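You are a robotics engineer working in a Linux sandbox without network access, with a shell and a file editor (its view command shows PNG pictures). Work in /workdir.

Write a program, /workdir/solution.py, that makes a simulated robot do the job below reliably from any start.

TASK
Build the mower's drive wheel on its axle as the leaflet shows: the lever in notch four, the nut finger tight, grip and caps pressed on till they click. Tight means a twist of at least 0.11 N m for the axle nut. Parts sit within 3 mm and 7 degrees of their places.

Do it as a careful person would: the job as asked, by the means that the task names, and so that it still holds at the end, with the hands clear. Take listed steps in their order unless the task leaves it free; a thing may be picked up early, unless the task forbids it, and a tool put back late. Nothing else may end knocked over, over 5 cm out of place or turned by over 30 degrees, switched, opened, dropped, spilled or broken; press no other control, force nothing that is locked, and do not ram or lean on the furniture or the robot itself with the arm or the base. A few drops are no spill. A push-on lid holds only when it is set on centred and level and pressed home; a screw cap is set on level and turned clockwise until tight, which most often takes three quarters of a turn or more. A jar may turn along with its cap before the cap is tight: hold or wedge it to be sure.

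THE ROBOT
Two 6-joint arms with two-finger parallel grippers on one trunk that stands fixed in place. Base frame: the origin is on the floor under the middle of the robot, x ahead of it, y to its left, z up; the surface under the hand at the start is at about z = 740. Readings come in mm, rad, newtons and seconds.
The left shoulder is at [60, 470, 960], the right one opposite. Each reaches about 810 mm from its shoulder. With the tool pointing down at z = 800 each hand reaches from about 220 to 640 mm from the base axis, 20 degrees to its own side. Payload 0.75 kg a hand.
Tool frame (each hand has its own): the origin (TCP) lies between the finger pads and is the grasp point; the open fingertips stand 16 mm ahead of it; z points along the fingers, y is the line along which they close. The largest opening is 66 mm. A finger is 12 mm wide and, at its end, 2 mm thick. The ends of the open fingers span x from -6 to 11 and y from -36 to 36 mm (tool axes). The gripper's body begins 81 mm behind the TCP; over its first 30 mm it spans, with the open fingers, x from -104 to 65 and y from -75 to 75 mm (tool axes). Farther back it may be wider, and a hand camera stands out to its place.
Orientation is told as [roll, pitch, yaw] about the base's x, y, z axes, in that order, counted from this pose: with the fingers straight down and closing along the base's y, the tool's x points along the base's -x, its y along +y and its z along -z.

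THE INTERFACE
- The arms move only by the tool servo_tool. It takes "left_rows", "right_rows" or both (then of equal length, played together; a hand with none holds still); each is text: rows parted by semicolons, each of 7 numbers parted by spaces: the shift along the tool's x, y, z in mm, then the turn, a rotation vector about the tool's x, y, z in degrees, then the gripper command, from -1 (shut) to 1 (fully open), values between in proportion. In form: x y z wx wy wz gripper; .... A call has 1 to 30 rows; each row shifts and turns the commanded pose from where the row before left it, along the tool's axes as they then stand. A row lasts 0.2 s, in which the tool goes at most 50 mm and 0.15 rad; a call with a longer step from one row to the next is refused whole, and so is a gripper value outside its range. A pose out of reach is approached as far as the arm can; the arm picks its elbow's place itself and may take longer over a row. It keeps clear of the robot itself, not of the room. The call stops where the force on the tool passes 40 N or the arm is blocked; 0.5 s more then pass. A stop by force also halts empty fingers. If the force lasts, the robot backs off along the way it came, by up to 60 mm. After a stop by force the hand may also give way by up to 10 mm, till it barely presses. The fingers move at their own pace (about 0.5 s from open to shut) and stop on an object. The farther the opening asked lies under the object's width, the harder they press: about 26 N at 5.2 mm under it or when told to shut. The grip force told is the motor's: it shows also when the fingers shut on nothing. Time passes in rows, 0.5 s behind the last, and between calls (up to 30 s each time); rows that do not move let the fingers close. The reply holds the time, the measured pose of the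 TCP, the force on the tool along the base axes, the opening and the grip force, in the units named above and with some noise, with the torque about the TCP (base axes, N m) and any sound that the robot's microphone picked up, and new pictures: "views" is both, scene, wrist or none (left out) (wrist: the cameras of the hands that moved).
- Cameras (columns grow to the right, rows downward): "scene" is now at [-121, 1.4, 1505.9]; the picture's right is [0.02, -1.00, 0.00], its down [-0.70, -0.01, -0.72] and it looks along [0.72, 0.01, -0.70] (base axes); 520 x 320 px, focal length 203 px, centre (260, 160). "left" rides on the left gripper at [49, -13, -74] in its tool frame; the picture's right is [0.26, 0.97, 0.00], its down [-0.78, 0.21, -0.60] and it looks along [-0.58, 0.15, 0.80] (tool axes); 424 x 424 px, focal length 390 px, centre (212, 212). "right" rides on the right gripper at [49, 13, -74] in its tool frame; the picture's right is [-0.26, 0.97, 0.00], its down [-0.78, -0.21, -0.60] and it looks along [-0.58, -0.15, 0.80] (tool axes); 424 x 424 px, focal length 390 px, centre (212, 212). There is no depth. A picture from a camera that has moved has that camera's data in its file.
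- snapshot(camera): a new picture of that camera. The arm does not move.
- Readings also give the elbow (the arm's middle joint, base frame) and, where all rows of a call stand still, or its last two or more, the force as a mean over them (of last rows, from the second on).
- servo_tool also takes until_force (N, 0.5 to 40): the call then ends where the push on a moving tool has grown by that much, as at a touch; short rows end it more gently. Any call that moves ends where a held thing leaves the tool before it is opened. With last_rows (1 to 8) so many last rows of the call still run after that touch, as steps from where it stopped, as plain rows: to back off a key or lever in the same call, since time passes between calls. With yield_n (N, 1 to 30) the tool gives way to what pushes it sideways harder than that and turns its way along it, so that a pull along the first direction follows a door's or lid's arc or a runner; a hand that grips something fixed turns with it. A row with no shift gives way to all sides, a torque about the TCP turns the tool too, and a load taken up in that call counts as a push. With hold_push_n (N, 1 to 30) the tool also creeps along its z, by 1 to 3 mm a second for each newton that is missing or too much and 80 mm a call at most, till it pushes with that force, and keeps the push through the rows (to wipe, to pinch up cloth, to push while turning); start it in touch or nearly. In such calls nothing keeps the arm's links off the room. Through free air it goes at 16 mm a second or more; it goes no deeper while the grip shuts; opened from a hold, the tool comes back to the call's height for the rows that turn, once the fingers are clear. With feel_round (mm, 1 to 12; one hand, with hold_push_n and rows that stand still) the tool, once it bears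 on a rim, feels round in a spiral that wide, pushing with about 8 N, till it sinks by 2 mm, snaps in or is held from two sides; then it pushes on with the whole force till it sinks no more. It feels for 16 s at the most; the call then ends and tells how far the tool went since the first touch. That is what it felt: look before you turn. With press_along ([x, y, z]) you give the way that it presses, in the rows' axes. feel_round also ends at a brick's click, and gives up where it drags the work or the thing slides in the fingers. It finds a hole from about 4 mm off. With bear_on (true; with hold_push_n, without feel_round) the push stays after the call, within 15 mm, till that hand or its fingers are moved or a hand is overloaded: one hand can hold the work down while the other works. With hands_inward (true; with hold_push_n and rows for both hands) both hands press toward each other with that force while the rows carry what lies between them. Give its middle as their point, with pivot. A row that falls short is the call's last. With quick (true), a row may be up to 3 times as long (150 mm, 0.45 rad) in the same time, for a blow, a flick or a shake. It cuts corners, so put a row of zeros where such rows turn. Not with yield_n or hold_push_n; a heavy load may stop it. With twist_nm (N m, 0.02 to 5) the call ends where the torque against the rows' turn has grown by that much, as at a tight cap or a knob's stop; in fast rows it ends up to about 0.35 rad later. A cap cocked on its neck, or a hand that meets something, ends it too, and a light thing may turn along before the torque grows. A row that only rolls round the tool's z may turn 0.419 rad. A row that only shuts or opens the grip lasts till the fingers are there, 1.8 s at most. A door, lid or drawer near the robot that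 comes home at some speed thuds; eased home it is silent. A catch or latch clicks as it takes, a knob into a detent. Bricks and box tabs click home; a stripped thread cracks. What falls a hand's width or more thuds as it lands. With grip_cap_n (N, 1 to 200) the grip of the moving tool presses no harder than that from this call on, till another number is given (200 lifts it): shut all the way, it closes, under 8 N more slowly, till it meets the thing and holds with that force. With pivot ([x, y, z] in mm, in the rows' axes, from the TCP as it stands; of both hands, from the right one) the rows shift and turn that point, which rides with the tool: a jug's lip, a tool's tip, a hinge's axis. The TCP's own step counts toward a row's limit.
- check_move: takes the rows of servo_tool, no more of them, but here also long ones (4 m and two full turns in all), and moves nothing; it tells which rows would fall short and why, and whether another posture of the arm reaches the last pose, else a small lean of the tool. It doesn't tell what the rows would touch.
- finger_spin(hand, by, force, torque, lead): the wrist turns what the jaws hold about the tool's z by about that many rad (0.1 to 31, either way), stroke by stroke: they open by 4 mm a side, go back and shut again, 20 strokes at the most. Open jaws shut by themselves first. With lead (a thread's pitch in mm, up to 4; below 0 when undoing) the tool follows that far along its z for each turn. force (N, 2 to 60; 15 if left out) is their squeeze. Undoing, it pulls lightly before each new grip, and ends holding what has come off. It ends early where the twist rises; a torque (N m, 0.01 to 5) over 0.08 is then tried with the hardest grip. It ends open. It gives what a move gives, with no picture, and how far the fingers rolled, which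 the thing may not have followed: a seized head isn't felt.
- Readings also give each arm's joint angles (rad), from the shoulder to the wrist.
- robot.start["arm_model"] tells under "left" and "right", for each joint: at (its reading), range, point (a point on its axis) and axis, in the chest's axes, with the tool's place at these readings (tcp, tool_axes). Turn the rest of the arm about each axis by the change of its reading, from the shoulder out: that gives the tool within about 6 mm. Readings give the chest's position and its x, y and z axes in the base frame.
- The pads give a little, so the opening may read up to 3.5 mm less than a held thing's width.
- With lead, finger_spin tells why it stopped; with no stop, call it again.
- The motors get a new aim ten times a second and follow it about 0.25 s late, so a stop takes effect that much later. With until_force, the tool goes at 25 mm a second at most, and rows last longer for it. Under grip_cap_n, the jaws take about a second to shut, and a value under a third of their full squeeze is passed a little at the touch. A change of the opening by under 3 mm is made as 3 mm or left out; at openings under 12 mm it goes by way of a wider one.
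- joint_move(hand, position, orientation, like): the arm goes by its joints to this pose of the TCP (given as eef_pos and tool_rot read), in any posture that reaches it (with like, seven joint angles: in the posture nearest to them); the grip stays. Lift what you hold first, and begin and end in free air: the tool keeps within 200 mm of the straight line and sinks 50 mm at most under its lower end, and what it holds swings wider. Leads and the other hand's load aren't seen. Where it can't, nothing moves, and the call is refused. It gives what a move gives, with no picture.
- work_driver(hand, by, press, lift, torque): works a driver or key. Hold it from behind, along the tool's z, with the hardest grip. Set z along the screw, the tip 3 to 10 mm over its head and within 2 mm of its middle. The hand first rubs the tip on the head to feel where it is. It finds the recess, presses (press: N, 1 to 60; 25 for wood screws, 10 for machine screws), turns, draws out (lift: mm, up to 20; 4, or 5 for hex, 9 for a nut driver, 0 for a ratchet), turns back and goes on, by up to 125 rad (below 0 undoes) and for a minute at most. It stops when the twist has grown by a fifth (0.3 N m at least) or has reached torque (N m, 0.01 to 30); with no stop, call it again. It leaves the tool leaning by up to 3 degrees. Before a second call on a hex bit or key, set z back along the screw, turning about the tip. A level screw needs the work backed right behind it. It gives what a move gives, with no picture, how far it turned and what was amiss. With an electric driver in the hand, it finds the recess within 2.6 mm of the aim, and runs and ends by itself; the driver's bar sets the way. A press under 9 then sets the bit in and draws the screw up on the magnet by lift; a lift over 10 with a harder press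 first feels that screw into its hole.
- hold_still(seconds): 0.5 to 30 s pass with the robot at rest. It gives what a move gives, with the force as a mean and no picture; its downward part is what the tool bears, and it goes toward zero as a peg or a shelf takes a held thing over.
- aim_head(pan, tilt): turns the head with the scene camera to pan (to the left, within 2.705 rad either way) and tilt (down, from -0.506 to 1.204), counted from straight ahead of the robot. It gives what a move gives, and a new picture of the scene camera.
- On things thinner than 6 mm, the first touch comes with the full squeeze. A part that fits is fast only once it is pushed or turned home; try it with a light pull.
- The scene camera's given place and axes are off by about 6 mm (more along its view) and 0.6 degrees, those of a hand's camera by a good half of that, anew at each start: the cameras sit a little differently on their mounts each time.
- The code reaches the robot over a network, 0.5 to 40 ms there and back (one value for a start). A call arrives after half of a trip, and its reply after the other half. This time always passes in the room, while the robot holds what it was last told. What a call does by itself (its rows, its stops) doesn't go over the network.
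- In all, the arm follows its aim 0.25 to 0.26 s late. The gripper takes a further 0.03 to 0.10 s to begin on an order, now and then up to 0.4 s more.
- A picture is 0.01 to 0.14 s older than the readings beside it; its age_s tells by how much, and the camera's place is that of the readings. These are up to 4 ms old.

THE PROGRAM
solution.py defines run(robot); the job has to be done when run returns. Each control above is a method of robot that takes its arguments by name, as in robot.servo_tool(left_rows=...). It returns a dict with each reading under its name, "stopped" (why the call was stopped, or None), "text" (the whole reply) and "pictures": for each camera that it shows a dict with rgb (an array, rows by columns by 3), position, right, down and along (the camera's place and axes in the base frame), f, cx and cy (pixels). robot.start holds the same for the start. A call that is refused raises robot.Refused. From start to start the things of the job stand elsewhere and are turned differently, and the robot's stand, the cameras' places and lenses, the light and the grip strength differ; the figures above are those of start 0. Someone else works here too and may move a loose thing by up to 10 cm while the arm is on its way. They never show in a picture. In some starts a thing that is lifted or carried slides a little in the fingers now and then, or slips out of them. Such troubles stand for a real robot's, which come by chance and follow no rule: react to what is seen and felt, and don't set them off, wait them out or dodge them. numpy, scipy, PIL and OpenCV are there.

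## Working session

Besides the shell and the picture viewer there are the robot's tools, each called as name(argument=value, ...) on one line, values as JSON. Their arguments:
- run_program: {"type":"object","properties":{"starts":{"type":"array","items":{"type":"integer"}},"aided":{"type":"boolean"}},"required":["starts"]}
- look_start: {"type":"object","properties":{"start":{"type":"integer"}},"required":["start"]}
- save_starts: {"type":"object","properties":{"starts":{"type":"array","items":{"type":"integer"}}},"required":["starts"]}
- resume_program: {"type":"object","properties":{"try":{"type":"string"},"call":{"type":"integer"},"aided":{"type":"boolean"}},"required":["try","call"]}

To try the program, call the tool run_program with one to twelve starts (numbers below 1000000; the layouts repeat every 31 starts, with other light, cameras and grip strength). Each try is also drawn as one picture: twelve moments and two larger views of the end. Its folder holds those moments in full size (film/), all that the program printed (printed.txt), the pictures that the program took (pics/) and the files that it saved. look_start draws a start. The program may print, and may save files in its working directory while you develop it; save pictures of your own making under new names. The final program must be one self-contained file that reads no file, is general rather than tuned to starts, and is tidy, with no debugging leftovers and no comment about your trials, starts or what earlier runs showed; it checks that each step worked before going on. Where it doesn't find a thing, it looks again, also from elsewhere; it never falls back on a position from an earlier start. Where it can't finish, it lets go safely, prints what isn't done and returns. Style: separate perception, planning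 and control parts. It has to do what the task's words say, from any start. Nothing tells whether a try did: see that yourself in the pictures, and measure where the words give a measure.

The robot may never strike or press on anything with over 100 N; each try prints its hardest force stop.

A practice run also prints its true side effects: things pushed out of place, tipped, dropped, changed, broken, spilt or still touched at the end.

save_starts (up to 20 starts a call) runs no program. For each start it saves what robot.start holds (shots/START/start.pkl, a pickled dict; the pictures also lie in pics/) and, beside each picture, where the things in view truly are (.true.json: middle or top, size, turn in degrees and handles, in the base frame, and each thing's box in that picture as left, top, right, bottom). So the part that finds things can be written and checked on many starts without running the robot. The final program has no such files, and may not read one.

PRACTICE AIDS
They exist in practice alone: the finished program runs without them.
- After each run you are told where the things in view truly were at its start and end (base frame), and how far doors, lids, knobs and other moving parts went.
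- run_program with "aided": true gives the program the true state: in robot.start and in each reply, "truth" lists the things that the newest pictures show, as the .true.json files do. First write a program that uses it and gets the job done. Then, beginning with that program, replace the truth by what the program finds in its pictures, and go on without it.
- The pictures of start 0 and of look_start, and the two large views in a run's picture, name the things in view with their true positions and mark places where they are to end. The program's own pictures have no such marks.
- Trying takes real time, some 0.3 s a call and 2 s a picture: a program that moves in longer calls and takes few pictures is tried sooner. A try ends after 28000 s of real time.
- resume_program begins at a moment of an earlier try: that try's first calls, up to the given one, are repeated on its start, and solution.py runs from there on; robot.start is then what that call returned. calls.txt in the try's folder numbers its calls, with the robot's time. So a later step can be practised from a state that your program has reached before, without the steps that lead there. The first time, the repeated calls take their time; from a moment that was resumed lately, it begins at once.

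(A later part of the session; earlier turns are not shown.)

```bash
cd /workdir && cat src/20_fit.py src/25_calib.py src/30_find.py
```

```text
# ====================================================================== perception: pictures and edge fits

def sample(image, pixels):
    """The image at any array of pixel places, interpolated."""
    flat = (pixels.reshape(-1, 2) - 0.5).astype(np.float32)
    rows = -(-len(flat) // 1024)
    grid = np.resize(flat, (rows, 1024, 2))
    values = cv2.remap(image, grid, None, cv2.INTER_LINEAR, borderMode=cv2.BORDER_REPLICATE)
    return values.reshape(rows * 1024, -1)[:len(flat)].reshape(pixels.shape[:-1] + image.shape[2:])


def edge_maps(tone):
    """How well each pixel passes for an edge, for eight directions of its normal."""
    gx, gy = (cv2.Sobel(tone, cv2.CV_32F, dx, 1 - dx, scale=0.19) for dx in (1, 0))
    xx, xy, yy = (cv2.transform(product, np.ones((1, 3))) for product in (gx * gx, gx * gy, gy * gy))
    maps = []
    for angle in np.arange(8) * math.pi / 8:
        c, s = math.cos(angle), math.sin(angle)
        across = c * c * xx + 2 * c * s * xy + s * s * yy
        maps.append(cv2.GaussianBlur(across / (4 * (xx + yy) - 3 * across + 0.5 ** 2), (0, 0), 1.0))
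    return np.array(maps)


def direction_bins(normals):
    return np.round(np.arctan2(normals[:, 1], normals[:, 0]) * 8 / math.pi).astype(int) % 8


class View:
    """A picture with the pose of its camera, and the bodies (shape, pose) known to stand in the way."""

    def __init__(self, picture, camera=None, screens=()):
        self.rgb = np.asarray(picture["rgb"])
        self.focal = float(picture["f"])
        self.centre = np.array([picture["cx"], picture["cy"]], float)
        self.size = np.array(self.rgb.shape[1::-1])
        self.camera = camera_pose(picture) if camera is None else camera
        self.screens = list(screens)
        self.tone = cv2.GaussianBlur(np.sqrt(self.rgb.astype(np.float32) + 6), (0, 0), 0.6)

    @cached_property
    def edge_maps(self):
        return edge_maps(self.tone)

    @property
    def eye(self):
        return self.camera[:3, 3]

    def project(self, points):
        local = carry(inverse(self.camera), points)
        return local[..., :2] / np.maximum(local[..., 2:], 1.0) * self.focal + self.centre

    def rays(self, pixels):
        flat = (np.asarray(pixels, float) - self.centre) / self.focal
        return unit(np.concatenate([flat, np.ones_like(flat[..., :1])], -1) @ self.camera[:3, :3].T)

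    def on_level(self, pixels, height):
        rays = self.rays(pixels)
        return self.eye + rays * (height - self.eye[2]) / np.minimum(rays[..., 2:], -1e-3)

    def framed(self, pixels, margin=3):
        return ((pixels > margin) & (pixels < self.size - margin)).all(-1)

    def unhidden(self, points, bodies):
        shown = np.ones(len(points), bool)
        way = self.eye - points
        reach, ray = np.linalg.norm(way, axis=1), unit(way)
        for shape, T in bodies:
            if shown.any():
                shown[shown] = shape.hit(T, points[shown], ray[shown]) > reach[shown] - 15
        return shown

    def sees(self, points, bodies=()):
        """Which points are in the picture and hidden by no known body."""
        shown = self.framed(self.project(points))
        shown[shown] = self.unhidden(points[shown], [*bodies, *self.screens])
        return shown

    def normals(self, points, tangents):
        along = unit(self.project(points + 0.05 * tangents) - self.project(points))
        return np.stack([-along[..., 1], along[..., 0]], -1)

    def contrast(self, pixels, normals, steps):
        """The colour step across each edge sample, at each of `steps` pixels along its normal."""
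        line = np.r_[steps[0] - 1, steps[0] - 0.5, steps, steps[-1] + 0.5, steps[-1] + 1]
        places = pixels[:, None] + line[:, None] * normals[:, None]
        aside = np.c_[normals[:, 1], -normals[:, 0]][:, None]
        tone = sum(sample(self.tone, places + k * aside) for k in (-1.2, 0, 1.2)) / 3
        return np.linalg.norm(tone[:, 3:-1] - tone[:, 1:-3], axis=-1)


def camera_pose(picture):
    axes = np.array([picture["right"], picture["down"], picture["along"]], float).T
    left, _, right = np.linalg.svd(axes)
    return pose(picture["position"], left @ right)


@dataclass
class Fit:
    """A pose found in a picture.

    `support` is the share of `count` edge samples that the picture bears out. `unbiased` is the pose by the
    picture alone, and `weight` tells how firmly the picture holds it.
    """
    pose: np.ndarray
    support: float = 0.0
    count: int = 0
    weight: np.ndarray = field(default_factory=lambda: np.zeros((6, 6)))
    unbiased: np.ndarray = None


def visible_edges(view, shape, T, bodies=(), pitch=3.0):
    spacing = pitch * norm(view.eye - T[:3, 3]) / view.focal
    points, tangents = shape.edges(T, view.eye, spacing)
    shown = view.sees(carry(T, points), [(shape, T), *bodies])
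    return points[shown], tangents[shown]


def share_in_sight(view, shape, T, bodies=()):
    """The share of a shape's near side that is in the picture and behind nothing else."""
    points = carry(T, shape.edges(T, view.eye, 4.0)[0])
    points = points[view.unhidden(points, [(shape, T)])]
    return float(view.sees(points, bodies).mean()) if len(points) else 0.0


def match_edges(view, points, tangents, reach):
    """For each edge sample: its pixel, its normal, how far off the picture's edge lies, and that edge's worth."""
    pixels, normals = view.project(points), view.normals(points, tangents)
    steps = np.arange(-math.ceil(reach) - 1, math.ceil(reach) + 1.1, 0.5)
    contrast = view.contrast(pixels, normals, steps)
    left, middle, right = contrast[:, :-2], contrast[:, 1:-1], contrast[:, 2:]
    worth = middle ** 2 / (middle ** 2 + 0.45 ** 2) * ((middle >= left) & (middle > right))
    best = np.argmax(worth * middle ** 0.3 * np.exp(-0.5 * (steps[1:-1] / (0.6 * reach)) ** 2), axis=1)
    row = np.arange(len(points))
    left, middle, right = left[row, best], middle[row, best], right[row, best]
    gap = steps[1:-1][best] + 0.25 * np.clip((right - left) / np.maximum(2 * middle - left - right, 1e-6), -1, 1)
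    return pixels, normals, gap, worth[row, best]


def pixel_rates(view, points, normals, origin):
    """How fast each sample moves along its normal as the shape shifts, and turns about its origin."""
    local = carry(inverse(view.camera), points)
    slope = np.c_[normals, -(normals * local[:, :2]).sum(1) / local[:, 2]] * view.focal / local[:, 2:]
    slope = slope @ view.camera[:3, :3].T
    return np.c_[slope, np.cross(points - origin, slope)]


def weights(*spread):
    return np.diag(1 / np.array(spread, float) ** 2)


def fit_edges(view, shape, start, prior, expected=None, bodies=(), reaches=(5, 3, 2, 1.5)):
    """Moves a shape from `start` onto the picture's edges; `prior` weighs its offset from `expected`."""
    T, expected = start, start if expected is None else expected
    for reach in reaches:
        own, own_tangents = visible_edges(view, shape, T, bodies)
        if len(own) < 12:
            return Fit(start)
        for _ in range(3):
            points = carry(T, own)
            _, normals, gap, worth = match_edges(view, points, own_tangents @ T[:3, :3].T, reach)
            rates = pixel_rates(view, points, normals, T[:3, 3])
            step = np.zeros(6)
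            for _ in range(3):
                trust = worth / (1 + ((gap - rates @ step) / (0.35 * reach)) ** 2) / (0.9 * reach) ** 2
                weight = rates.T @ (rates * trust[:, None])
                step = np.linalg.solve(weight + prior, rates.T @ (trust * gap) - prior @ offset(T, expected))
            T = nudged(T, step)
    support = float(np.mean(worth * np.exp(-0.5 * ((gap - rates @ step) / 0.8) ** 2)))
    return Fit(T, support, len(own), weight,
               nudged(T, np.linalg.solve(weight + 0.02 * prior, prior @ offset(T, expected))))


def seek(view, shape, T, radius, bodies=(), stride=2):
    """The shape slid across the picture, by up to `radius` pixels, to where its edges match best."""
    own, tangents = visible_edges(view, shape, T, bodies, pitch=4.0)
    if len(own) < 12:
        return T
    thin = slice(None, None, 1 + len(own) // 400)
    points, tangents = carry(T, own[thin]), tangents[thin] @ T[:3, :3].T
    pixels, normals = view.project(points).astype(int), view.normals(points, tangents)
    way = direction_bins(normals)
    span = int(radius // stride) * stride
    maps = np.pad(view.edge_maps, ((0, 0), (span, span), (span, span)), constant_values=0.15)
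    score = sum(maps[w, v:v + 2 * span + 1:stride, u:u + 2 * span + 1:stride] for w, (u, v) in zip(way, pixels))
    shifts = np.arange(-span, span + 1, stride)
    score = score * (1 - 0.12 * (shifts[:, None] ** 2 + shifts ** 2) / radius ** 2)
    row, column = np.unravel_index(np.argmax(score), score.shape)
    middle = pixels.mean(0)
    R = swing(view.rays(middle), view.rays(middle + (shifts[column], shifts[row])))
    return shifted(T, (R - np.eye(3)) @ (points.mean(0) - view.eye))



# ====================================================================== perception: calibration

ON_TABLE = weights(30, 30, 0.25, 0.002, 0.002, 0.4)


class Gauge:
    """Turns one arm's readings into true poses, by the errors of its joints and of its camera's mount."""

    SPREAD = np.r_[0.02, 0.015, 0.02, 0.04, 0.04, 0.04, 4, 4, 4, 0.006, 0.006, 0.006]

    def __init__(self, linkage, tool, picture):
        self.linkage, self.picture = linkage, picture
        self.given_mount = inverse(tool) @ camera_pose(picture)
        self.errors = np.zeros(12)

    @property
    def trim(self):
        return self.errors[:6]

    @property
    def mount(self):
        return nudged(self.given_mount, self.errors[6:])

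    def tool(self, read):
        return self.linkage.tool(read + self.trim)

    def open_hand(self):
        """A view that tells what the open fingers hide."""
        return HandView(self.picture, self, np.zeros(6), OPENING)

    def rates(self, read, point):
        """How a point seen by the camera shifts and turns with each error."""
        tool = self.tool(read)
        axes, lever = tool[:3, :3], point - (tool @ self.mount)[:3, 3]
        by_mount = np.block([[axes, np.cross(axes.T, lever).T], [np.zeros((3, 3)), axes]])
        return np.hstack([self.linkage.rates(read + self.trim, point), by_mount])


class HandView(View):
    """A picture of a hand's camera, placed by that arm's gauge."""

    def __init__(self, picture, gauge, read, opening):
        super().__init__(picture)
        self.gauge, self.read, self.opening = gauge, read, opening
        self.place()

    def place(self):
        self.tool = self.gauge.tool(self.read)
        self.camera = self.tool @ self.gauge.mount
        self.screens = [(finger_shape(self.opening), self.tool)]

    @cached_property
    def openness(self):
        """For each pixel, how many pixels it is from the fingers and the picture's border."""
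        mask = np.pad(np.ones(self.size[::-1] - 2, np.uint8), 1)
        for finger in self.screens[0][0].solids:
            corners = self.project(carry(self.tool, finger.corners)).astype(np.int32)
            cv2.fillConvexPoly(mask, cv2.convexHull(corners), 0)
        return cv2.distanceTransform(mask, cv2.DIST_L2, 3)


class Mark:
    """The pose of something that stands still; `prior` weighs its offset from where it was first taken to be."""

    def __init__(self, T, prior=ON_TABLE):
        self.pose = self.expected = T
        self.prior = prior


def softened(view, fit, size):
    """A fit's weight, allowing for what is unknown of the arm's pose and of the shape, which is `size` across."""
    ray = fit.pose[:3, 3] - view.eye
    doubt = np.diag(np.r_[np.full(3, 0.2), np.full(3, 0.001 + 0.4 / size)] ** 2)
    doubt[:3, :3] += np.outer(ray, ray) * (0.2 / size) ** 2
    return fit.weight @ np.linalg.inv(np.eye(6) + doubt @ fit.weight)


class Survey:
    """Finds the errors of both arms and the poses of all marks together, from every sighting so far."""

    def __init__(self, gauges):
        self.gauges, self.sightings = list(gauges), []

    def add(self, view, mark, fit, size):
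        self.sightings.append((view.gauge, view.read, mark, inverse(view.camera) @ fit.unbiased,
                               softened(view, fit, size)))

    def forget(self, mark):
        self.sightings = [sighting for sighting in self.sightings if sighting[2] is not mark]

    def solve(self, rounds=2):
        marks = list(dict.fromkeys(sighting[2] for sighting in self.sightings))
        first = dict(zip(self.gauges, range(0, 24, 12))) | {mark: 24 + 6 * i for i, mark in enumerate(marks)}
        prior = block_diag(*[weights(*Gauge.SPREAD)] * 2, *(mark.prior for mark in marks))
        for _ in range(rounds):
            drift = np.concatenate([gauge.errors for gauge in self.gauges]
                                   + [offset(mark.pose, mark.expected) for mark in marks])
            terms = []
            for gauge, read, mark, seen, weight in self.sightings:
                T = gauge.tool(read) @ gauge.mount @ seen
                columns = np.r_[first[gauge] + np.arange(12), first[mark] + np.arange(6)]
                terms.append((columns, np.hstack([gauge.rates(read, T[:3, 3]), -np.eye(6)]),
                              offset(T, mark.pose), weight))
            step = self.robust_step(terms, prior, drift)
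            for gauge in self.gauges:
                gauge.errors = gauge.errors + step[first[gauge]:first[gauge] + 12]
            for mark in marks:
                mark.pose = nudged(mark.pose, step[first[mark]:first[mark] + 6])

    @staticmethod
    def robust_step(terms, prior, drift):
        trust = np.ones(len(terms))
        for _ in range(4):
            normal, pull = prior.copy(), prior @ drift
            for share, (columns, rates, miss, weight) in zip(trust, terms):
                normal[np.ix_(columns, columns)] += share * rates.T @ weight @ rates
                pull[columns] += share * rates.T @ weight @ miss
            step = -np.linalg.solve(normal, pull)
            left = [(miss + rates @ step[columns], weight) for columns, rates, miss, weight in terms]
            trust = np.array([1 / (1 + miss @ weight @ miss / 12) for miss, weight in left])
        return step


# ====================================================================== perception: finding things

DOUBTFUL, SURE = 0.45, 0.62


def chroma(rgb):
    """Red and blue against green, which shadows leave nearly unchanged."""
    logs = np.log(rgb.astype(np.float32) + 4)
    return logs[..., (0, 2)] - logs[..., 1:2]


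def spot_fixture(view):
    """The fixture's rough pose in a picture of the scene camera, by its red plate; None if it doesn't show."""
    cell, half = 4.0, 36
    x, y = np.meshgrid(np.arange(120, 850, cell), np.arange(-600, 600, cell))
    red = sample(chroma(view.rgb), view.project(np.stack([x, y, np.full_like(x, TABLE + PLATE_TOP)], -1)))[..., 0]
    red = np.clip((red - np.median(red) - 0.1) / 0.25, 0, 1).astype(np.float32)
    foot, best = np.array(FOOT), (0.5, None)
    for angle in np.radians(np.arange(0, 360, 4)):
        plate, below = np.zeros((2, 2 * half + 1, 2 * half + 1), np.uint8)
        for mask, outline in ((plate, PLATE), (below, foot)):
            cv2.fillPoly(mask, [np.round(outline @ turn_z(angle)[:2, :2].T / cell + half).astype(np.int32)], 1)
        around = cv2.dilate(plate | below, np.ones((7, 7), np.uint8)) - (plate | below)
        score = cv2.filter2D(red, -1, plate / plate.sum() - around / around.sum())
        at = np.unravel_index(np.argmax(score), score.shape)
        if score[at] > best[0]:
            best = score[at], pose([x[at], y[at], TABLE], turn_z(angle))
    return best[1]


def fit_fixture(view, T, reach):
    """The fixture's pose in a hand's picture, where it shows up to `reach` pixels from T."""
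    fits = []
    for angle in (0, -0.07, 0.07) if reach > 30 else (0,):
        start = seek(view, FIXTURE, nudged(T, np.r_[0, 0, 0, 0, 0, angle]), reach)
        fits.append(fit_edges(view, FIXTURE, start, weights(10, 10, 10, 0.05, 0.05, 0.05), reaches=(9, 6, 4, 3, 2, 1.5)))
    return max(fits, key=lambda fit: fit.support)


class Overhead:
    """A hand's picture laid flat as if seen from straight above, in cells of 1 mm, to search it for outlines."""

    SPAN, BORDER, UNSEEN = 460, 150, 0.1

    def __init__(self, view):
        self.view, self.levels = view, {}
        self.corner = view.on_level(view.centre, TABLE)[:2] - self.SPAN / 2

    def maps(self, level):
        level = 4 * round(level / 4)
        if level not in self.levels:
            x, y = np.meshgrid(*(start + np.arange(self.SPAN) for start in self.corner))
            pixels = self.view.project(np.stack([x, y, np.full_like(x, TABLE + level)], -1))
            maps = edge_maps(sample(self.view.tone, pixels))
            maps[:, sample(self.view.openness, pixels) < 5] = self.UNSEEN
            self.levels[level] = np.pad(maps, ((0, 0), (self.BORDER,) * 2, (self.BORDER,) * 2),
                                        constant_values=self.UNSEEN)
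        return self.levels[level]

    def places(self, rest, count=2, least=0.22):
        """The poses at which the picture matches the part's outline best."""
        maps, scores, outlines = self.maps(rest.level), [], outlines_of(rest)
        for _, cells, ways in outlines:
            scores.append(sum(maps[way, y:y + self.SPAN:2, x:x + self.SPAN:2]
                              for (x, y), way in zip(cells + self.BORDER, ways)) / len(ways))
        score, turn = np.max(scores, axis=0), np.argmax(scores, axis=0)
        found = []
        while len(found) < count and score.max() > least:
            y, x = np.unravel_index(np.argmax(score), score.shape)
            found.append(pose([*(self.corner + (2 * x, 2 * y)), TABLE], turn_z(outlines[turn[y, x]][0])))
            cv2.circle(score, (int(x), int(y)), int(rest.kind.radius), 0, -1)
        return found


@cache
def outlines_of(rest):
    """For each of a part's distinct turns: the cells of its outline from above, and their normals' directions."""
    eye = np.array([0.1, 0, 5000])
    points, tangents = rest.shape.edges(np.eye(4), eye, 1.0)
    shown = np.isinf(rest.shape.hit(np.eye(4), points, unit(eye - points)))
    shown &= (abs(points[:, 2] - rest.level) < 4.5) & (abs(tangents[:, 2]) < 0.9)
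    thin = np.flatnonzero(shown)[::1 + shown.sum() // 90]
    points, normals = points[thin], np.cross(tangents[thin], UP)
    arc_step = 9.0 if rest.kind.radius > 50 else 3.0
    count = max(1, math.ceil(rest.period * np.linalg.norm(points[:, :2], axis=1).max() / arc_step))
    return [(angle, np.round(points @ turn_z(angle).T)[:, :2].astype(int), direction_bins(normals @ turn_z(angle).T))
            for angle in np.arange(count) * rest.period / count]


def table_tint(view):
    tints = chroma(view.rgb[::4, ::4])[view.openness[::4, ::4] > 3]
    green = tints[(tints[:, 0] < -0.06) & (tints[:, 1] < 0.05)]
    return np.median(green, axis=0) if len(green) > 300 else np.array([-0.35, -0.18])


def shows_table(view, points):
    """Which points show the table's green, and which of them are in the open at all."""
    pixels = view.project(points)
    tint = chroma(sample(view.rgb, pixels)) - table_tint(view)
    in_open = sample(view.openness, pixels) > 4
    return in_open & (abs(tint) < (0.16, 0.2)).all(-1), in_open


def off_colour(view, kind, T):
    """How far the colour of the pixels that a part would cover is from the part's."""
    pixels = np.clip(view.project(carry(T, kind.shape.edges(T, view.eye, 3.0)[0])), 0, view.size)
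    pixels = np.transpose(grid(*np.linspace(pixels.min(0), pixels.max(0), 24).T))
    pixels = pixels[np.isfinite(kind.shape.hit(T, view.eye, view.rays(pixels))) & (sample(view.openness, pixels) > 2)]
    if len(pixels) < 10:
        return 1.0
    tint = chroma(sample(view.rgb, pixels).mean(0)) - table_tint(view)
    least, most = np.reshape(kind.tint, (2, 2)).T
    return norm(tint - np.clip(tint, least, most))


def green_around(view, rest, T):
    """The share of a part's near surroundings that shows the table."""
    points = carry(T, footprint(rest.bulk, 9, 8.0))
    points = points[np.min([bulk.placed(T).gaps(points) for bulk in rest.bulk], axis=0) > 5]
    green, in_open = shows_table(view, points[view.unhidden(points, [(rest.shape, T)])])
    return green.sum() / max(1, in_open.sum())


@dataclass(eq=False)
class Find:
    """A part as one picture shows it."""
    rest: Rest
    view: HandView
    fit: Fit
    score: float = 0.0

    @property
    def bulk(self):
        return [bulk.placed(self.fit.pose) for bulk in self.rest.bulk]


def examine(view, rest, T, reach=5, bodies=(), least_share=0.7):
    """How well a picture bears out a part lying within `reach` pixels of T."""
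    start = seek(view, rest.shape, T, reach, bodies, stride=1)
    start = shifted(T, view.on_level(view.project(start[:3, 3]), T[2, 3]) - T[:3, 3])
    fit = fit_edges(view, rest.shape, start, weights(3, 3, 1, 0.01, 0.01, 0.15), bodies=bodies,
                    reaches=(5, 3, 2, 1.5) if rest.kind.radius > 50 else (2.5, 1.5))
    if fit.support < DOUBTFUL:
        return Find(rest, view, fit)
    return Find(rest, view, fit, fit.support - off_colour(view, rest.kind, fit.pose @ rest.frame)
                - 0.5 * max(0, least_share - share_in_sight(view, rest.shape, fit.pose, bodies))
                - 0.5 * max(0, 0.5 - green_around(view, rest, fit.pose)))


def search(view, rests):
    overhead = Overhead(view)
    finds = [examine(view, rest, T) for rest in rests for T in overhead.places(rest)]
    return [find for find in finds if find.score > DOUBTFUL]


def best_finds(finds, wanted, taken):
    """The best finds of the wanted kinds that keep off each other and off the room already taken."""
    chosen, wanted, taken = [], list(wanted), list(taken)
    for find in sorted(finds, key=lambda find: -find.score - 0.15 * (find.rest.kind.radius > 50)):
        middle = carry(find.fit.pose, (find.rest.kind.at, 0, 0))
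        if find.rest.kind in wanted and all(bulk.gaps(middle) > 4 for bulk in taken):
            chosen.append(find)
            wanted.remove(find.rest.kind)
            taken += find.bulk
    return chosen
```

```bash
cd /workdir && cat src/35_bench.py src/40_plan.py src/45_grasp.py
```

```text
# ====================================================================== perception: what is where

class Part:
    """A loose part."""

    def __init__(self, rest, T):
        self.kind, self.rest = rest.kind, rest
        self.mark = Mark(pose((*T[:2, 3], TABLE), turn_z(heading(T))))

    @property
    def pose(self):
        return self.mark.pose @ self.rest.frame

    @property
    def middle(self):
        return carry(self.mark.pose, (self.kind.at, 0, self.rest.level))

    @property
    def bulk(self):
        return [bulk.placed(self.mark.pose) for bulk in self.rest.bulk]


class Bench:
    """The fixture with what is built on it, the loose parts, and the stretch of table known to be there."""

    CELL = 20.0

    def __init__(self, gauges, fixture):
        self.survey = Survey(gauges)
        self.fixture = Mark(fixture, weights(15, 15, 0.1, 0.0005, 0.0005, 0.1))
        self.parts, self.stands, self.built = [], [], {}
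        x, y = grid(np.arange(-210, 291, self.CELL), np.arange(-520, 521, self.CELL))
        cells = fixture[:3, 3] + np.c_[x, y, 0 * x]
        self.cells = cells[np.min([bulk.gaps(cells) for bulk in self.obstacles()], axis=0) > 0]
        self.is_table = np.zeros(len(self.cells), bool)

    def obstacles(self, without=None):
        frame = self.fixture.pose
        bulks = OWN_STAND + [bulk.placed(frame) for bulk in FIXTURE_BULK + SURROUNDINGS]
        bulks += [bulk.placed(frame @ T) for step, T in self.built.items() for bulk in step.kind.bulk]
        return bulks + [bulk for part in self.parts + self.stands if part is not without for bulk in part.bulk]

    def assembly(self, without=None):
        """The built parts as bodies that may hide something."""
        return [(step.kind.shape, self.fixture.pose @ T) for step, T in self.built.items() if step is not without]

    def bodies(self, without=None):
        return [(FIXTURE, self.fixture.pose), *self.assembly(),
                *((part.rest.shape, part.mark.pose) for part in self.parts if part is not without
                  and part.kind.height > 30)]

    def missing(self, in_hand=None):
        kinds = [step.kind for step in STEPS if step not in self.built]
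        for kind in [part.kind for part in self.parts] + ([in_hand] if in_hand else []):
            if kind in kinds:
                kinds.remove(kind)
        return kinds

    def seat(self, step):
        """A step's seat in the fixture's frame; the grip goes where the lever has truly come to lie."""
        if step.kind is GRIP:
            return pose((*carry(self.built[STEPS[0]], (LEVER_POST, 0, 0))[:2], step.seat[2, 3]))
        return step.seat

    def sight_fixture(self, view, in_hand):
        """The fixture's pose as this picture has it, which also refines the calibration."""
        fit = fit_edges(view, FIXTURE, self.fixture.pose, weights(0.5, 0.5, 0.3, 0.002, 0.002, 0.003),
                        bodies=self.assembly() + in_hand, reaches=(5, 3, 2, 1.5))
        note("  fixture", round(fit.support, 2), fit.count, offset(fit.pose, self.fixture.pose) * (1, 1, 1, 57, 57, 57))  #D
        return fit.pose if fit.support > 0.5 and fit.count > 60 else self.fixture.pose

    def note_table(self, view):
        self.is_table |= shows_table(view, self.cells)[0] & in_good_sight(view.camera, view, self.cells)

    def note(self, part, find):
        self.survey.add(find.view, part.mark, find.fit, min(80, 2 * part.kind.radius))

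    def admit(self, find, others=()):
        part = Part(find.rest, find.fit.pose)
        self.parts.append(part)
        for other in {find, *others}:
            gap = offset(other.fit.pose, find.fit.pose)
            if other.rest is find.rest and norm(gap[:3]) < 5 and (abs(gap[5]) < 0.1 or not find.rest.period):
                self.note(part, other)
        self.is_table |= np.min([bulk.gaps(self.cells) for bulk in part.bulk], axis=0) < self.CELL
        return part

    def remove(self, part, taken=False):
        self.parts.remove(part)
        if part.rest.stays and taken:
            self.stands.append(part)

    def confirm(self, part, view, reach=8):
        """Whether the picture shows the part where it was; if so, the picture refines its place."""
        find = examine(view, part.rest, part.mark.pose, reach, self.bodies(part), least_share=0.2)
        note('  confirm', round(find.fit.support, 2), round(find.score, 2), offset(find.fit.pose, part.mark.pose)[:3])  #D
        show(view, [(part.rest.shape, find.fit.pose)])  #D
        if find.score < DOUBTFUL + 0.05:
            return False
        self.note(part, find)
        self.survey.solve()
        return True


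def in_good_sight(camera, view, cells):
    """Which cells of the table a camera at this pose shows well, if its fingers stand as in `view`."""
    local = carry(inverse(camera), cells)
    depth, away = np.maximum(local[:, 2], 1), np.linalg.norm(local, axis=1)
    open_by = sample(view.openness, local[:, :2] / depth[:, None] * view.focal + view.centre)
    return (open_by > 18 * view.focal / depth) & (away < 430) & (camera[2, 3] - TABLE > 0.64 * away)


def fit_held(view, kind, expected, bodies=()):
    """The pose of a part in the fingers; it may have slid, or tipped about the line on which they close."""
    frame = block_diag(*[view.tool[:3, :3]] * 2)
    prior = frame @ weights(1.2, 0.6, 1.2, 0.015, 0.03, 0.015) @ frame.T
    pivot = view.tool @ pose((3, 0, 14))
    own_turn = np.r_[0, 0, 0, expected[:3, 2]]
    if kind.period and not kind.sides:
        prior -= 0.98 * np.outer(prior @ own_turn, prior @ own_turn) / (own_turn @ prior @ own_turn)
    best = fit_edges(view, kind.shape, expected, prior, bodies=bodies, reaches=(8, 5, 3, 2, 1.5))
    if best.support < SURE:
        for tip in np.radians([0, -8, 8, -18, 18, -30, 30]):
            start = seek(view, kind.shape, pivot @ pose(R=turn_y(tip)) @ inverse(pivot) @ expected, 30, bodies)
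            fit = fit_edges(view, kind.shape, start, prior / 9, bodies=bodies)
            if fit.support > best.support + 0.04:
                best = fit
    return best


def fit_built(view, kind, seat, highest, bodies):
    """The pose of a part that is on its shaft, anywhere from its seat up to `highest` above it."""
    prior = weights(0.4, 0.4, 3, 0.01, 0.01, 0.1)
    turns = np.arange(4) * kind.period / 4 if kind.period and not kind.keyed else [0.0]
    best = Fit(seat)
    for rise in np.arange(0, highest + 1, 2.0):
        for turn in turns:
            fit = fit_edges(view, kind.shape, shifted(seat, rise * UP) @ pose(R=turn_z(turn)), prior, bodies=bodies,
                            reaches=(4, 2.5, 1.5))
            if fit.support > best.support + 0.02:
                best = fit
        if best.support > SURE + 0.08:
            break
    return best


# ====================================================================== planning: room and reach

LEAST_BEND = 0.33
JOINT_LOW = np.array([-2.0, -1.2, LEAST_BEND + 0.21, -2.2, 0.3, -2.9])
JOINT_HIGH = np.array([2.0, 1.1, 2.75, 2.2, 2.05, 2.9])
JOINT_ARMS = np.array([600, 600, 500, 330, 330, 300])


def rim_points(x0, x1, y0, y1, z, spacing):
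    corners = np.array(oblong(x0, x1, y0, y1), float)
    sides = [np.linspace(a, b, math.ceil(norm(b - a) / spacing), endpoint=False)
             for a, b in zip(corners, np.roll(corners, -1, 0))]
    return np.c_[np.vstack(sides), np.full(sum(map(len, sides)), z)]


def hand_points(opening):
    """Points on the gripper in the tool's frame, and the room that each is to keep."""
    table = np.array(FINGER + ((-80, -25, 23.5, 7, 42),))[::-1]
    finger = np.vstack([rim_points(*(np.interp(z, table[:, 0], column) for column in table.T[1:]), z, spacing)
                        for z, spacing in ((16.3, 4), (11, 5), (4, 6), (-5, 8), (-16, 10), (-28, 12), (-40, 12),
                                           (-52, 12), (-66, 14), (-80, 14))]) + (0, opening / 2, 0)
    body = [rim_points(-35, 35, -75, 75, z, 16) for z in (-81, -120)]
    body += [rim_points(-104, -60, -24, 24, -81, 15), rim_points(-104, -60, -24, 24, -135, 24),
             rim_points(36, 65, -28, 28, -62, 15), rim_points(36, 65, -28, 28, -92, 28),
             rim_points(-40, 40, -40, 40, -200, 40)]
    points = np.vstack([finger, finger * (1, -1, 1), *body])
    return points, np.interp(-points[:, 2], (-16.3, 0, 40, 80), (0, 1.5, 4, 7))


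def finger_points(opening, spare):
    """Points that lie `spare` outside the fingers' ends, and the room that each is to keep."""
    table = np.array(FINGER)[::-1]
    rims = []
    for z in (16.3, 8, -4):
        x0, x1, y0, y1 = (np.interp(z, table[:, 0], column) for column in table.T[1:])
        rims.append(rim_points(x0 - spare, x1 + spare, y0, y1 + spare, z - 0.6 * spare, 5))
    finger = np.vstack(rims) + (0, opening / 2, 0)
    return np.vstack([finger, finger * (1, -1, 1)]), np.zeros(2 * len(finger))


def clearance(poses, points, room, obstacles):
    """For each pose, the least gap of the points to the table and the obstacles, less the room they keep."""
    placed = carry(poses, points)
    least = (placed[..., 2] - TABLE - room).min(-1)
    low, high = placed.reshape(-1, 3).min(0) - 30, placed.reshape(-1, 3).max(0) + 30
    for thing in obstacles:
        if thing.top > low[2] and np.all((thing.at > low[:2] - thing.radius) & (thing.at < high[:2] + thing.radius)):
            least = np.minimum(least, (thing.gaps(placed) - room).min(-1))
    return least


def in_reach(q):
    return ((q > JOINT_LOW) & (q < JOINT_HIGH)).all(-1)


def strain(q):
    """How awkward a posture is: a stretched elbow, a straight wrist, joints near their ends."""
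    return (np.maximum(0, 0.9 - q[..., 2]) * 3 + np.maximum(0, 0.6 - q[..., 4]) * 3
            + np.maximum(0, abs(q[..., 5]) - 2.2) + 0.15 * abs(q[..., 3]))


def viewpoints(gauge, target, distances, obstacles):
    """Postures whose camera sees the target between the open fingers, and how far off plumb each looks at it."""
    turn, lean, distance = grid(np.radians(np.arange(-150, 151, 15)), np.radians(np.arange(-35, 41, 7.5)), distances)
    R = tool_axes(gauge.linkage.bearing(target) + turn, lean)
    eye = gauge.mount[:3, 3]
    sight = unit((0, 0, 8) - eye)
    poses = pose(target - R @ eye - R @ sight * distance[:, None], R)
    q = gauge.linkage.joints(poses)
    good = in_reach(q)
    if good.any():
        good[good] = clearance(poses[good], *hand_points(OPENING), obstacles) > 12
    return q[good], np.arccos(-(R @ sight)[good, 2]), distance[good]


def spread_out(postures, first, count):
    """Postures as unlike each other as can be, in an order that keeps the way short."""
    chosen = [first]
    while len(chosen) < count:
        apart = np.linalg.norm((postures[:, None] - np.array(chosen)) * (2, 2, 2, 1, 1.5, 0.7), axis=-1).min(1)
        chosen.append(postures[np.argmax(apart)])
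    tour = [chosen.pop(0)]
    while chosen:
        tour.append(chosen.pop(int(np.argmin([abs((q - tour[-1]) * JOINT_ARMS).max() for q in chosen]))))
    return tour


def eased(length, step):
    """Shares of a way, from rest to rest, with no step longer than `step`."""
    count = max(1, math.ceil(length / step))
    speeds = np.minimum(1, (np.minimum(np.arange(count + 2), np.arange(count + 2)[::-1]) + 1) / 2)
    return np.cumsum(speeds) / speeds.sum() if count > 1 else np.array([1.0])


def joint_line(start, goal, step):
    return start + (goal - start) * eased(abs((goal - start) * JOINT_ARMS).max(), step)[:, None]


def straight_line(linkage, start, goal, step):
    change = offset(goal, start)
    shares = eased(max(norm(change[:3]), norm(change[3:]) * 200), step)
    return linkage.joints(np.array([nudged(start, change * share) for share in shares]), LEAST_BEND)


def route(linkage, start, goal, points, room, obstacles, step=40.0):
    """Joint angles from one posture to another: straight up as far as needed, across, and straight down."""
    ends = linkage.tool(np.array([start, goal]))
    needed = min(14.0, clearance(ends, points, room, obstacles).min() - 2)
    for height in (0, *(TABLE + np.arange(50, 330, 25))):
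        rises = np.maximum(0, height - ends[:, 2, 3])
        if height and not rises.any():
            continue
        over = shifted(ends, rises[:, None] * UP)
        across = linkage.joints(over, LEAST_BEND)
        if clearance(linkage.tool(joint_line(*across, 12)), points, room, obstacles).min() > needed:
            break
    legs = [straight_line(linkage, ends[0], over[0], step * 0.6)] if rises[0] > 1 else []
    legs.append(joint_line(*across, step))
    if rises[1] > 1:
        legs.append(straight_line(linkage, over[1], ends[1], step * 0.6))
    return np.vstack(legs)


def lookouts(gauge, obstacles):
    """Postures from which to search the table, with their cameras' poses."""
    bearing, out, turn, lean = grid(np.radians(np.arange(-80, 81, 10)), np.arange(200, 561, 60),
                                    np.radians([-60, -30, 0, 30, 60]), np.radians([-30, -15, 0]))
    places = gauge.linkage.shoulder * (1, 1, 0) + np.c_[out * np.cos(bearing), out * np.sin(bearing), 0 * out + TABLE + 215]
    poses = pose(places, tool_axes(bearing + turn, lean))
    q = gauge.linkage.joints(poses)
    good = in_reach(q) & (abs(places[:, 1]) < 620)
    good[good] = clearance(poses[good], *hand_points(OPENING), obstacles) > 20
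    return q[good], poses[good] @ gauge.mount


class SearchPlan:
    """Chooses one view after another, each the one that shows most of what is still unseen.

    When all has been seen, a new round begins from other postures.
    """

    def __init__(self, gauges, cells, worth, obstacles):
        self.cells, self.worth, self.round = cells, worth, 0
        self.unseen = np.ones(len(cells), bool)
        self.options = [(side, q, camera) for side, gauge in zip(HANDS, gauges)
                        for q, camera in zip(*lookouts(gauge, obstacles))]
        self.sides = np.array([side for side, _, _ in self.options])
        self.postures = np.array([q for _, q, _ in self.options])
        sights = {side: gauge.open_hand() for side, gauge in zip(HANDS, gauges)}
        self.shows = np.array([in_good_sight(camera, sights[side], cells) for side, _, camera in self.options])

    def left(self):  #D
        return self.round, int(self.unseen.sum())  #D

    def gain(self, view):
        return (in_good_sight(view.camera, view, self.cells) & self.unseen) @ self.worth

    def tick_off(self, view):
        self.unseen &= ~in_good_sight(view.camera, view, self.cells)

    def next_view(self, side, joints):
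        gains = self.shows @ (self.worth * self.unseen)
        if gains.max() < 2.5 * self.worth.min():
            self.round += 1
            self.unseen[:] = True
            gains = self.shows @ self.worth
        if self.round > 1:
            return None
        way = np.where(self.sides == side, abs((self.postures - joints) * JOINT_ARMS).max(1), 1500 if side else 0)
        best = int(np.argmax(gains / (1 + way / 1200 + 0.1 * strain(self.postures))))
        self.shows[(self.sides == self.sides[best]) & (abs(self.postures - self.postures[best]).max(1) < 0.3)] = False
        return self.options[best][:2]


# ====================================================================== planning: grasps and moves

GRASP_TURNS, GRASP_LEANS = np.radians(np.arange(0, 360, 15)), np.radians(np.arange(-180, 180, 7.5))
FINGER_GAP = 6.0
SET_DOWN_COST = 4.0


def fingertip(lean):
    """The point of the fingers' ends that is laid on a part's axis, and how far above their lowest corner it is."""
    sine = np.sin(lean)
    aside, back = 3.0 * np.clip(sine / 0.45, -1, 1), 4.0 * np.clip((abs(sine) - 0.7) / 0.3, 0, 1)
    return np.stack([3.15 + aside, 0 * sine, 16.3 - back], -1), (5.05 - abs(aside)) * abs(sine)


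def grasp(kind, turn, lean):
    """The tool's pose in the frame of the part that it holds."""
    tip, above = fingertip(lean)
    height = kind.height / 2 + (kind.low + above - kind.height / 2) * np.clip(2 * np.cos(lean), -1, 1)
    return pose(np.stack([kind.at + 0 * height, 0 * height, height], -1), tool_axes(turn, lean)) @ pose(-tip)


def pose_costs(linkage, tools, opening, obstacles, lift):
    """What it costs to stand at each tool pose and to rise from it by `lift`; infinite where that can't be done."""
    costs = np.full(tools.shape[:-2], np.inf)
    low, high = linkage.joints(tools), linkage.joints(shifted(tools, lift * UP))
    good = in_reach(low) & in_reach(high) & (abs(low - high).max(-1) < 0.9)
    good &= (abs(tools[..., 2, 1]) < 0.12) & (tools[..., 2, 2] < -0.5)
    if good.any():
        points, room = hand_points(opening)
        tight = clearance(tools[good], points, room, obstacles)
        wide = clearance(tools[good], points[room > 3], room[room > 3], obstacles)
        cramped = sum(cost * (clearance(tools[good], *finger_points(opening, spare), obstacles) < 0)
                      for spare, cost in ((2, 4), (4, 1.5), (7, 0.4)))
        lean, slant = np.arccos(-tools[good][:, 2, 2]), np.arccos(-tools[good][:, 2, :3] @ unit((-46, 0, 88)))
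        costs[good] = np.where(tight > 0, np.maximum(strain(low[good]), strain(high[good])) * 0.5 + 2 * lean ** 2
                               + 0.4 * slant ** 2 + np.maximum(0, 1 - wide / 10) + cramped, np.inf)
    return costs


@dataclass(eq=False)
class Station:
    """A pose of a part, with each arm's cost for each grasp of it there."""
    pose: np.ndarray
    costs: np.ndarray
    rest: Rest = None


def station(linkages, kind, T, obstacles, lift, rest=None):
    turn, lean = np.meshgrid(GRASP_TURNS, GRASP_LEANS, indexing="ij")
    tools = shifted(T @ grasp(kind, turn, lean), max(0, 0.3 - kind.low) * UP * (T[2, 3] < TABLE + 1))
    costs = np.array([pose_costs(linkage, tools, kind.width + 2 * FINGER_GAP, obstacles, lift) for linkage in linkages])
    if kind.sides:
        costs[:, abs(wrap(GRASP_TURNS, TURN / kind.sides)) > 0.01] = np.inf
    return Station(T, costs, rest)


def link(kind, source, target):
    """The cost of the best single carry between two stations, with its arm and grasp."""
    total = source.costs + (target.costs if kind.keyed else target.costs.min(1, keepdims=True))
    best = np.unravel_index(np.argmin(total), total.shape)
    return total[best], best


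@dataclass
class Move:
    """One carry of a part: to its seat, or, with a `rest`, to a place on the table from which it is taken anew."""
    cost: float
    side: str
    frame: np.ndarray         # the part as it is to be built in, in the frame in which it was seen
    grasp: np.ndarray
    target: np.ndarray
    rest: Rest = None


def free_places(bench, part, rest, count):
    """Poses for a part on free table, spread over the stretch where the arms work."""
    obstacles = bench.obstacles(part) + (part.bulk if part.rest.stays else [])
    outline = footprint(rest.bulk, 14, 12.0)
    known = cKDTree(bench.cells[bench.is_table, :2])
    cells = bench.cells[bench.is_table & (abs(bench.cells[:, 1]) < 420) & (bench.cells[:, 0] < 660)]
    turns = np.arange(8) * TURN / 8 if rest.period == TURN else np.zeros(1)
    poses = (pose(cells[:, None], turn_z(turns)) @ pose((-part.kind.at, 0, 0))).reshape(-1, 4, 4)
    placed = carry(poses, outline)
    room = np.min([bulk.gaps(placed).min(-1) for bulk in obstacles], axis=0)
    on_table = (known.query(placed[..., :2])[0] < bench.CELL).all(-1)
    middles = carry(poses, [(part.kind.at, 0, 0)])[:, 0]
    worth = np.where(on_table & (room > 0), np.minimum(room, 50) - 0.1 * np.linalg.norm(middles - (380, 0, TABLE), axis=1),
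                     -np.inf)
    chosen = []
    while count and np.isfinite(worth.max()):
        away = np.linalg.norm(middles - middles[np.argmax(worth)], axis=1)
        chosen += list(poses[(away < 1) & np.isfinite(worth)])
        worth[away < 55] = -np.inf
        count -= 1
    return chosen


def next_move(linkages, bench, part, step):
    """The first carry of the cheapest way to bring a part to its seat; None if there is none."""
    kind, obstacles = part.kind, bench.obstacles()
    others = bench.obstacles(part) + (part.bulk if part.rest.stays else [])
    lying = bool(part.pose[2, 2] < 0.5)
    frames = [np.eye(4)] + [pose(kind.height * UP, turn_x(math.pi))] * (kind.reversible and lying)
    sources = [station(linkages, kind, part.pose @ frame, obstacles, 40) for frame in frames]
    seat = shifted(bench.fixture.pose @ bench.seat(step), step.short * UP)
    own = [bulk.placed(seat) for bulk in kind.bulk]
    goal = station(linkages, kind, seat, others + own, step.depth + 16)
    ways = [(*link(kind, source, goal), source, goal) for source in sources]
    if min(way[0] for way in ways) > SET_DOWN_COST + 2:
        stops = []
        for rest in [upright(kind)] + [on_side(kind)] * lying:
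            for T in free_places(bench, part, rest, 8 if rest.period == TURN else 24):
                own = [bulk.placed(T) for bulk in rest.bulk]
                stops.append(station(linkages, kind, T @ rest.frame, others + own, 40, rest))
        onward = np.array([link(kind, stop, goal)[0] for stop in stops])
        ready = [stops[i] for i in np.argsort(onward)[:10]], np.sort(onward)[:10]
        for stop, cost in zip(stops, onward):
            cost = min(cost, *(link(kind, stop, then)[0] + SET_DOWN_COST + rest for then, rest in zip(*ready)))
            for source in sources:
                first, how = link(kind, source, stop)
                ways.append((first + SET_DOWN_COST + cost, how, source, stop))
    cost, (arm, turn, lean), source, target = min(ways, key=lambda way: way[0])
    if not np.isfinite(cost):
        return None
    return Move(cost, HANDS[arm], inverse(part.pose) @ source.pose, grasp(kind, GRASP_TURNS[turn], GRASP_LEANS[lean]),
                target.pose, target.rest)


def best_turn(linkage, kind, target, held, obstacles, lift):
    """The target pose of a held part, turned about its own axis to suit the arm; None if no turn does."""
    turns = np.zeros(1) if kind.keyed else np.radians(np.arange(0, 360, 5))
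    targets = target @ pose(R=turn_z(turns))
    own = [bulk.placed(target) for bulk in kind.bulk] if target[2, 2] > 0.9 else []
    costs = pose_costs(linkage, shifted(targets @ inverse(held), 2 * UP), kind.width + FINGER_GAP, obstacles + own, lift)
    return targets[np.argmin(costs)] if np.isfinite(costs.min()) else None


def held_points(kind, held):
    """Points on a held part in the tool's frame."""
    under = footprint(kind.bulk, 0, 10.0)
    return carry(held, np.vstack([under, under[::3] + min(kind.height, kind.bulk[0].top) * UP]))
```

```bash
cd /workdir && cat src/50_arm.py src/60_scout.py
```

```text
# ====================================================================== control: the arms

class Trouble(Exception):
    """A step did not work out; the message says what was seen or felt."""


def read_pose(reading, side):
    roll, pitch, yaw = reading[side + "_tool_rot"]
    return pose(reading[side + "_eef_pos"], turn_z(yaw) @ turn_y(pitch) @ turn_x(roll) @ turn_y(math.pi))


class Arm:
    """One arm. Poses are true ones: the readings corrected by the gauge.

    The joints stop short of their aim, so each aim is led by a margin that is learnt for both directions.
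    They are also soft, so a force is made by aiming beyond where they stand.
    """

    SLACK = np.array([0.0025, 0.017, 0.006, 0.003, 0.0045, 0.0025])
    STIFFNESS = np.array([43, 265, 227, 10.6, 37, 10.4]) * 1000.0

    def __init__(self, rig, side):
        self.rig, self.side = rig, side
        start = rig.reading
        self.linkage = Linkage(start["arm_model"][side], np.array(start["chest position"]))
        self.aim = read_pose(start, side)
        self.gauge = Gauge(self.linkage, self.aim, start["pictures"][side])
        self.lead = np.array([-self.SLACK, self.SLACK])
        self.way = np.zeros(6)
        self.opening = OPENING

    @property
    def read_joints(self):
        return self.linkage.joints(read_pose(self.rig.reading, self.side))

    @property
    def joints(self):
        return self.read_joints + self.gauge.trim

    @property
    def tool(self):
        return self.linkage.tool(self.joints)

    @property
    def width(self):
        return float(self.rig.reading[self.side + "_gripper_width"])

    @property
    def load(self):
        """How hard the tool presses down."""
        return float(self.rig.reading[self.side + "_contact_force"][2])

    def view(self):
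        """What the hand's camera shows now."""
        if self.side not in self.rig.reading.get("pictures", {}):
            self.play([], 1, picture=True)
        return HandView(self.rig.reading["pictures"][self.side], self.gauge, self.read_joints, self.width)

    def play(self, aims, rest=0, picture=False):
        """Sends the aims as rows, then `rest` rows that stand still. True unless the robot stopped the move."""
        steps, last = [], self.aim
        for aim in aims:
            step = offset(aim, last)
            count = max(1, math.ceil(max(norm(step[:3]) / 48, norm(step[3:]) / 0.145)))
            steps += [nudged(last, step * (i + 1) / count) for i in range(count)]
            last = aim
        steps += [last] * rest
        for first in range(0, len(steps), 30):
            rows = []
            for aim in steps[first:first + 30]:
                step = inverse(self.aim) @ aim
                numbers = np.r_[step[:3, 3], np.degrees(rotvec(step[:3, :3])), 2 * self.opening / OPENING - 1]
                rows.append(" ".join(f"{n:.4f}" for n in numbers))
                self.aim = aim
            options = {"views": "wrist"} if picture and first + 30 >= len(steps) else {}
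            if self.rig.call("servo_tool", **{self.side + "_rows": ";".join(rows)}, **options)["stopped"]:
                self.aim, self.way = read_pose(self.rig.reading, self.side), np.zeros(6)
                return False
        return True

    def follow(self, goals, free=True, picture=False):
        """Takes the joints through the goals. In free air the margins are learnt from where they end."""
        start = reached = self.joints
        aims, margin = [], self.linkage.joints(self.aim) - self.read_joints
        for goal in goals:
            moves = abs(goal - reached) > 0.0009
            self.way = np.where(moves, np.sign(goal - reached), self.way)
            reached = np.where(moves, goal, reached)
            margin = np.where(moves, np.where(self.way > 0, self.lead[1], self.lead[0]), margin)
            aims.append(self.linkage.tool(reached - self.gauge.trim + margin))
        if not self.play(aims, 2 if picture else 1, picture):
            return False
        if free:
            miss = np.clip(reached - self.joints, -0.02, 0.02) * (reached != start)
            self.lead += miss * np.array([np.where(self.way < 0, 0.5, 0.2), np.where(self.way > 0, 0.5, 0.2)])
        return True

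    def slide(self, goal, step=12.0, **options):
        return self.follow(straight_line(self.linkage, self.tool, goal, step), **options)

    def aims_at(self, point, height):
        """Where a point of the tool would come to at that height, if the shoulder joint alone lowered it."""
        place = carry(self.tool, point)
        way = self.linkage.rates(self.joints, place)[:3, 1]
        return place + way * (height - place[2]) / way[2]

    def line_up(self, point, target, tolerance, turn=None):
        """Brings a point of the tool onto the line along which it will dip to the target.

        This is left to the wrist, whose joints move in the finest steps. `turn` tells how far the tool is
        yet to turn about the vertical.
        """
        for _ in range(7):
            miss = np.r_[target - self.aims_at(point, target[2]), 0, 0, turn() if turn else 0]
            note("    line up", miss[:2], miss[5] * 57)  #D
            if norm(miss[:2]) < tolerance and abs(miss[5]) < 0.005:
                return True
            rates = self.linkage.rates(self.joints, carry(self.tool, point))
            care = weights(0.2, 0.2, 1.5, 0.01, 0.01, 0.002 if turn else 0.01)
            coarse = max(0.0004, 0.0003 * norm(miss) ** 2)
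            change = np.linalg.solve(rates.T @ care @ rates + weights(coarse, coarse, coarse, 0.03, 0.03, 0.03),
                                     rates.T @ care @ miss)
            if not self.follow([self.joints + change * 0.5, self.joints + change]):
                break
        return False

    def dip(self, point, height, **options):
        """Takes a point of the tool to a height by the shoulder joint alone: its way is then exact, however it jerks."""
        place = carry(self.tool, point)
        angle = (height - place[2]) / self.linkage.rates(self.joints, place)[2, 1]
        shares = eased(abs(height - place[2]), 3.0)
        return self.follow(self.joints + np.outer(shares, (0, angle, 0, 0, 0, 0)), **options)

    def push(self, point, force, torque=(0, 0, 0), rows=5, rest=2):
        """Leans on what a point of the tool touches, with this force and torque (N mm) beyond the friction."""
        give = self.linkage.rates(self.joints, carry(self.tool, point)).T @ np.r_[force, torque] / self.STIFFNESS
        share = np.clip(give / self.SLACK, -1, 1)
        goal = self.read_joints + give + self.lead.mean(0) + share * (self.lead[1] - self.lead[0]) / 2
        self.way = np.zeros(6)
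        return self.play(self.linkage.tool(np.linspace(self.linkage.joints(self.aim), goal, rows + 1)[1:]), rest)

    def relax(self):
        """Takes all push off the tool, leaving it where it is."""
        for _ in range(2):
            start = self.joints
            self.push((0, 0, 0), (0, 0, 0), rows=3, rest=0)
            if abs(self.joints - start).max() < 0.004:
                break

    def set_opening(self, opening):
        self.opening = float(np.clip(opening, 0, OPENING))
        self.play([], 2)


class Rig:
    """The robot with its newest reading."""

    def __init__(self, robot):
        self.robot, self.reading = robot, robot.start
        self.arms = {side: Arm(self, side) for side in HANDS}
        self.clicks = 0

    def call(self, name, **arguments):
        self.reading = getattr(self.robot, name)(**arguments)
        self.clicks += "click" in self.reading["text"]
        return self.reading


# ====================================================================== control: looking round

class Scout:
    """Moves the cameras to find the fixture and the parts, and keeps the arms off each other."""

    def __init__(self, rig):
        self.rig, self.bench, self.busy = rig, None, None
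        self.surveyed = False

    def obstacles(self, without=None):
        """Till the table has been searched, any spot of it may hold something as high as the axle."""
        unknown = [] if self.surveyed else [Block(oblong(0, 900, -900, 900), TABLE + AXLE_TOP)]
        return unknown + (self.bench.obstacles(without) if self.bench else [])

    def travel(self, arm, goal, load=np.zeros((0, 3)), picture=False):
        points, room = hand_points(max(arm.opening, arm.width))
        way = route(arm.linkage, arm.joints, goal, np.vstack([points, load]), np.r_[room, np.full(len(load), 3.0)],
                    self.obstacles(), step=30 if len(load) else 40)
        if not arm.follow(way, picture=picture):
            raise Trouble(f"the {arm.side} arm was stopped on its way: {self.rig.reading['stopped']}")

    def park(self, arm):
        self.travel(arm, arm.linkage.joints(pose(arm.linkage.shoulder + (200, 0, 10), tool_axes(0))))
        self.busy = None

    def use(self, side):
        """The arm of that side, with the other one out of its way."""
        if self.busy not in (None, side):
            self.park(self.rig.arms[self.busy])
        self.busy = side
        return self.rig.arms.get(side)

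    def look_from(self, side, q):
        arm = self.use(side)
        if arm.opening < OPENING and clearance(arm.tool[None], *hand_points(OPENING), self.obstacles())[0] < 3:
            self.travel(arm, q)
        arm.opening = OPENING
        self.travel(arm, q, picture=True)
        return arm.view()

    def find_fixture(self):
        for arm in self.rig.arms.values():
            self.park(arm)
        for pan, tilt in ((0, 0.85), (0.3, 0.7), (-0.3, 0.7), (0, 1.05)):
            found = spot_fixture(View(self.rig.call("aim_head", pan=pan, tilt=tilt)["pictures"]["scene"]))
            if found is not None:
                self.bench = Bench([arm.gauge for arm in self.rig.arms.values()], found)
                return
        raise Trouble("the fixture with the axle is nowhere to be seen")

    def calibrate(self, side):
        """Learns an arm's errors from pictures of the fixture, taken in postures that differ widely."""
        gauge, bench, views = self.rig.arms[side].gauge, self.bench, []
        q, slant, distance = viewpoints(gauge, carry(bench.fixture.pose, (15, 0, 30)), (240, 280, 320), self.obstacles())
        first = q[np.argmin(slant + 0.2 * strain(q) + 0.3 * abs(q[:, 5]) - distance / 100)]
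        for count in (8, 5):
            for posture in spread_out(q[slant < max(0.95, slant.min() + 0.3)], first, count):
                view = self.look_from(side, posture)
                fit = fit_fixture(view, bench.fixture.pose, 90 if not views else 45 if len(views) < 4 else 16)
                note("  fixture", side, round(fit.support, 2), offset(fit.pose, bench.fixture.pose)[:3])  #D
                if fit.support > 0.55:
                    bench.survey.add(view, bench.fixture, fit, 200)
                    bench.survey.solve()
                    views.append(view)
            if len(views) >= 7:
                return views
            first = q[np.argmin(slant + 0.5 * abs(abs(q[:, 5]) - 0.8))]
        raise Trouble(f"the {side} hand's camera does not make out the fixture")

    def hunt(self, views=(), near=None, in_hand=None):
        """Searches the table for the parts that are not located; `near` is where to begin."""
        bench = self.bench
        wanted = bench.missing(in_hand)
        rests = [rest for rest in LAID_OUT if rest.kind in wanted] if near is None else ways_to_lie(wanted)
        taken = bench.obstacles()
        worth = np.ones(len(bench.cells)) if near is None else 1 / (1 + (np.linalg.norm(bench.cells - near, axis=1) / 70) ** 4)
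        plan = SearchPlan([arm.gauge for arm in self.rig.arms.values()], bench.cells, worth, self.obstacles())
        finds, views, chosen = [], list(views), []
        for _ in range(45):
            if views:
                view = views.pop()
                view.place()
                if plan.gain(view) < 0.02 * worth.sum():
                    continue
            else:
                choice = plan.next_view(self.busy, self.rig.arms[self.busy or "left"].joints)
                if choice is None:
                    break
                view = self.look_from(*choice)
            plan.tick_off(view)
            bench.note_table(view)
            finds += search(view, rests)
            chosen = best_finds(finds, wanted, taken)
            note("  hunt", len(chosen), "of", len(wanted), "left", plan.left())  #D
            if len(chosen) == len(wanted) and min(find.score for find in chosen) > (SURE if plan.round == 0 else DOUBTFUL):
                break
        for find in chosen:
            part = bench.admit(find, finds)
            note("  found", part.kind.name, round(find.score, 2), part.middle, round(math.degrees(heading(part.mark.pose))))  #D
        bench.survey.solve(3)
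        self.surveyed = True
```

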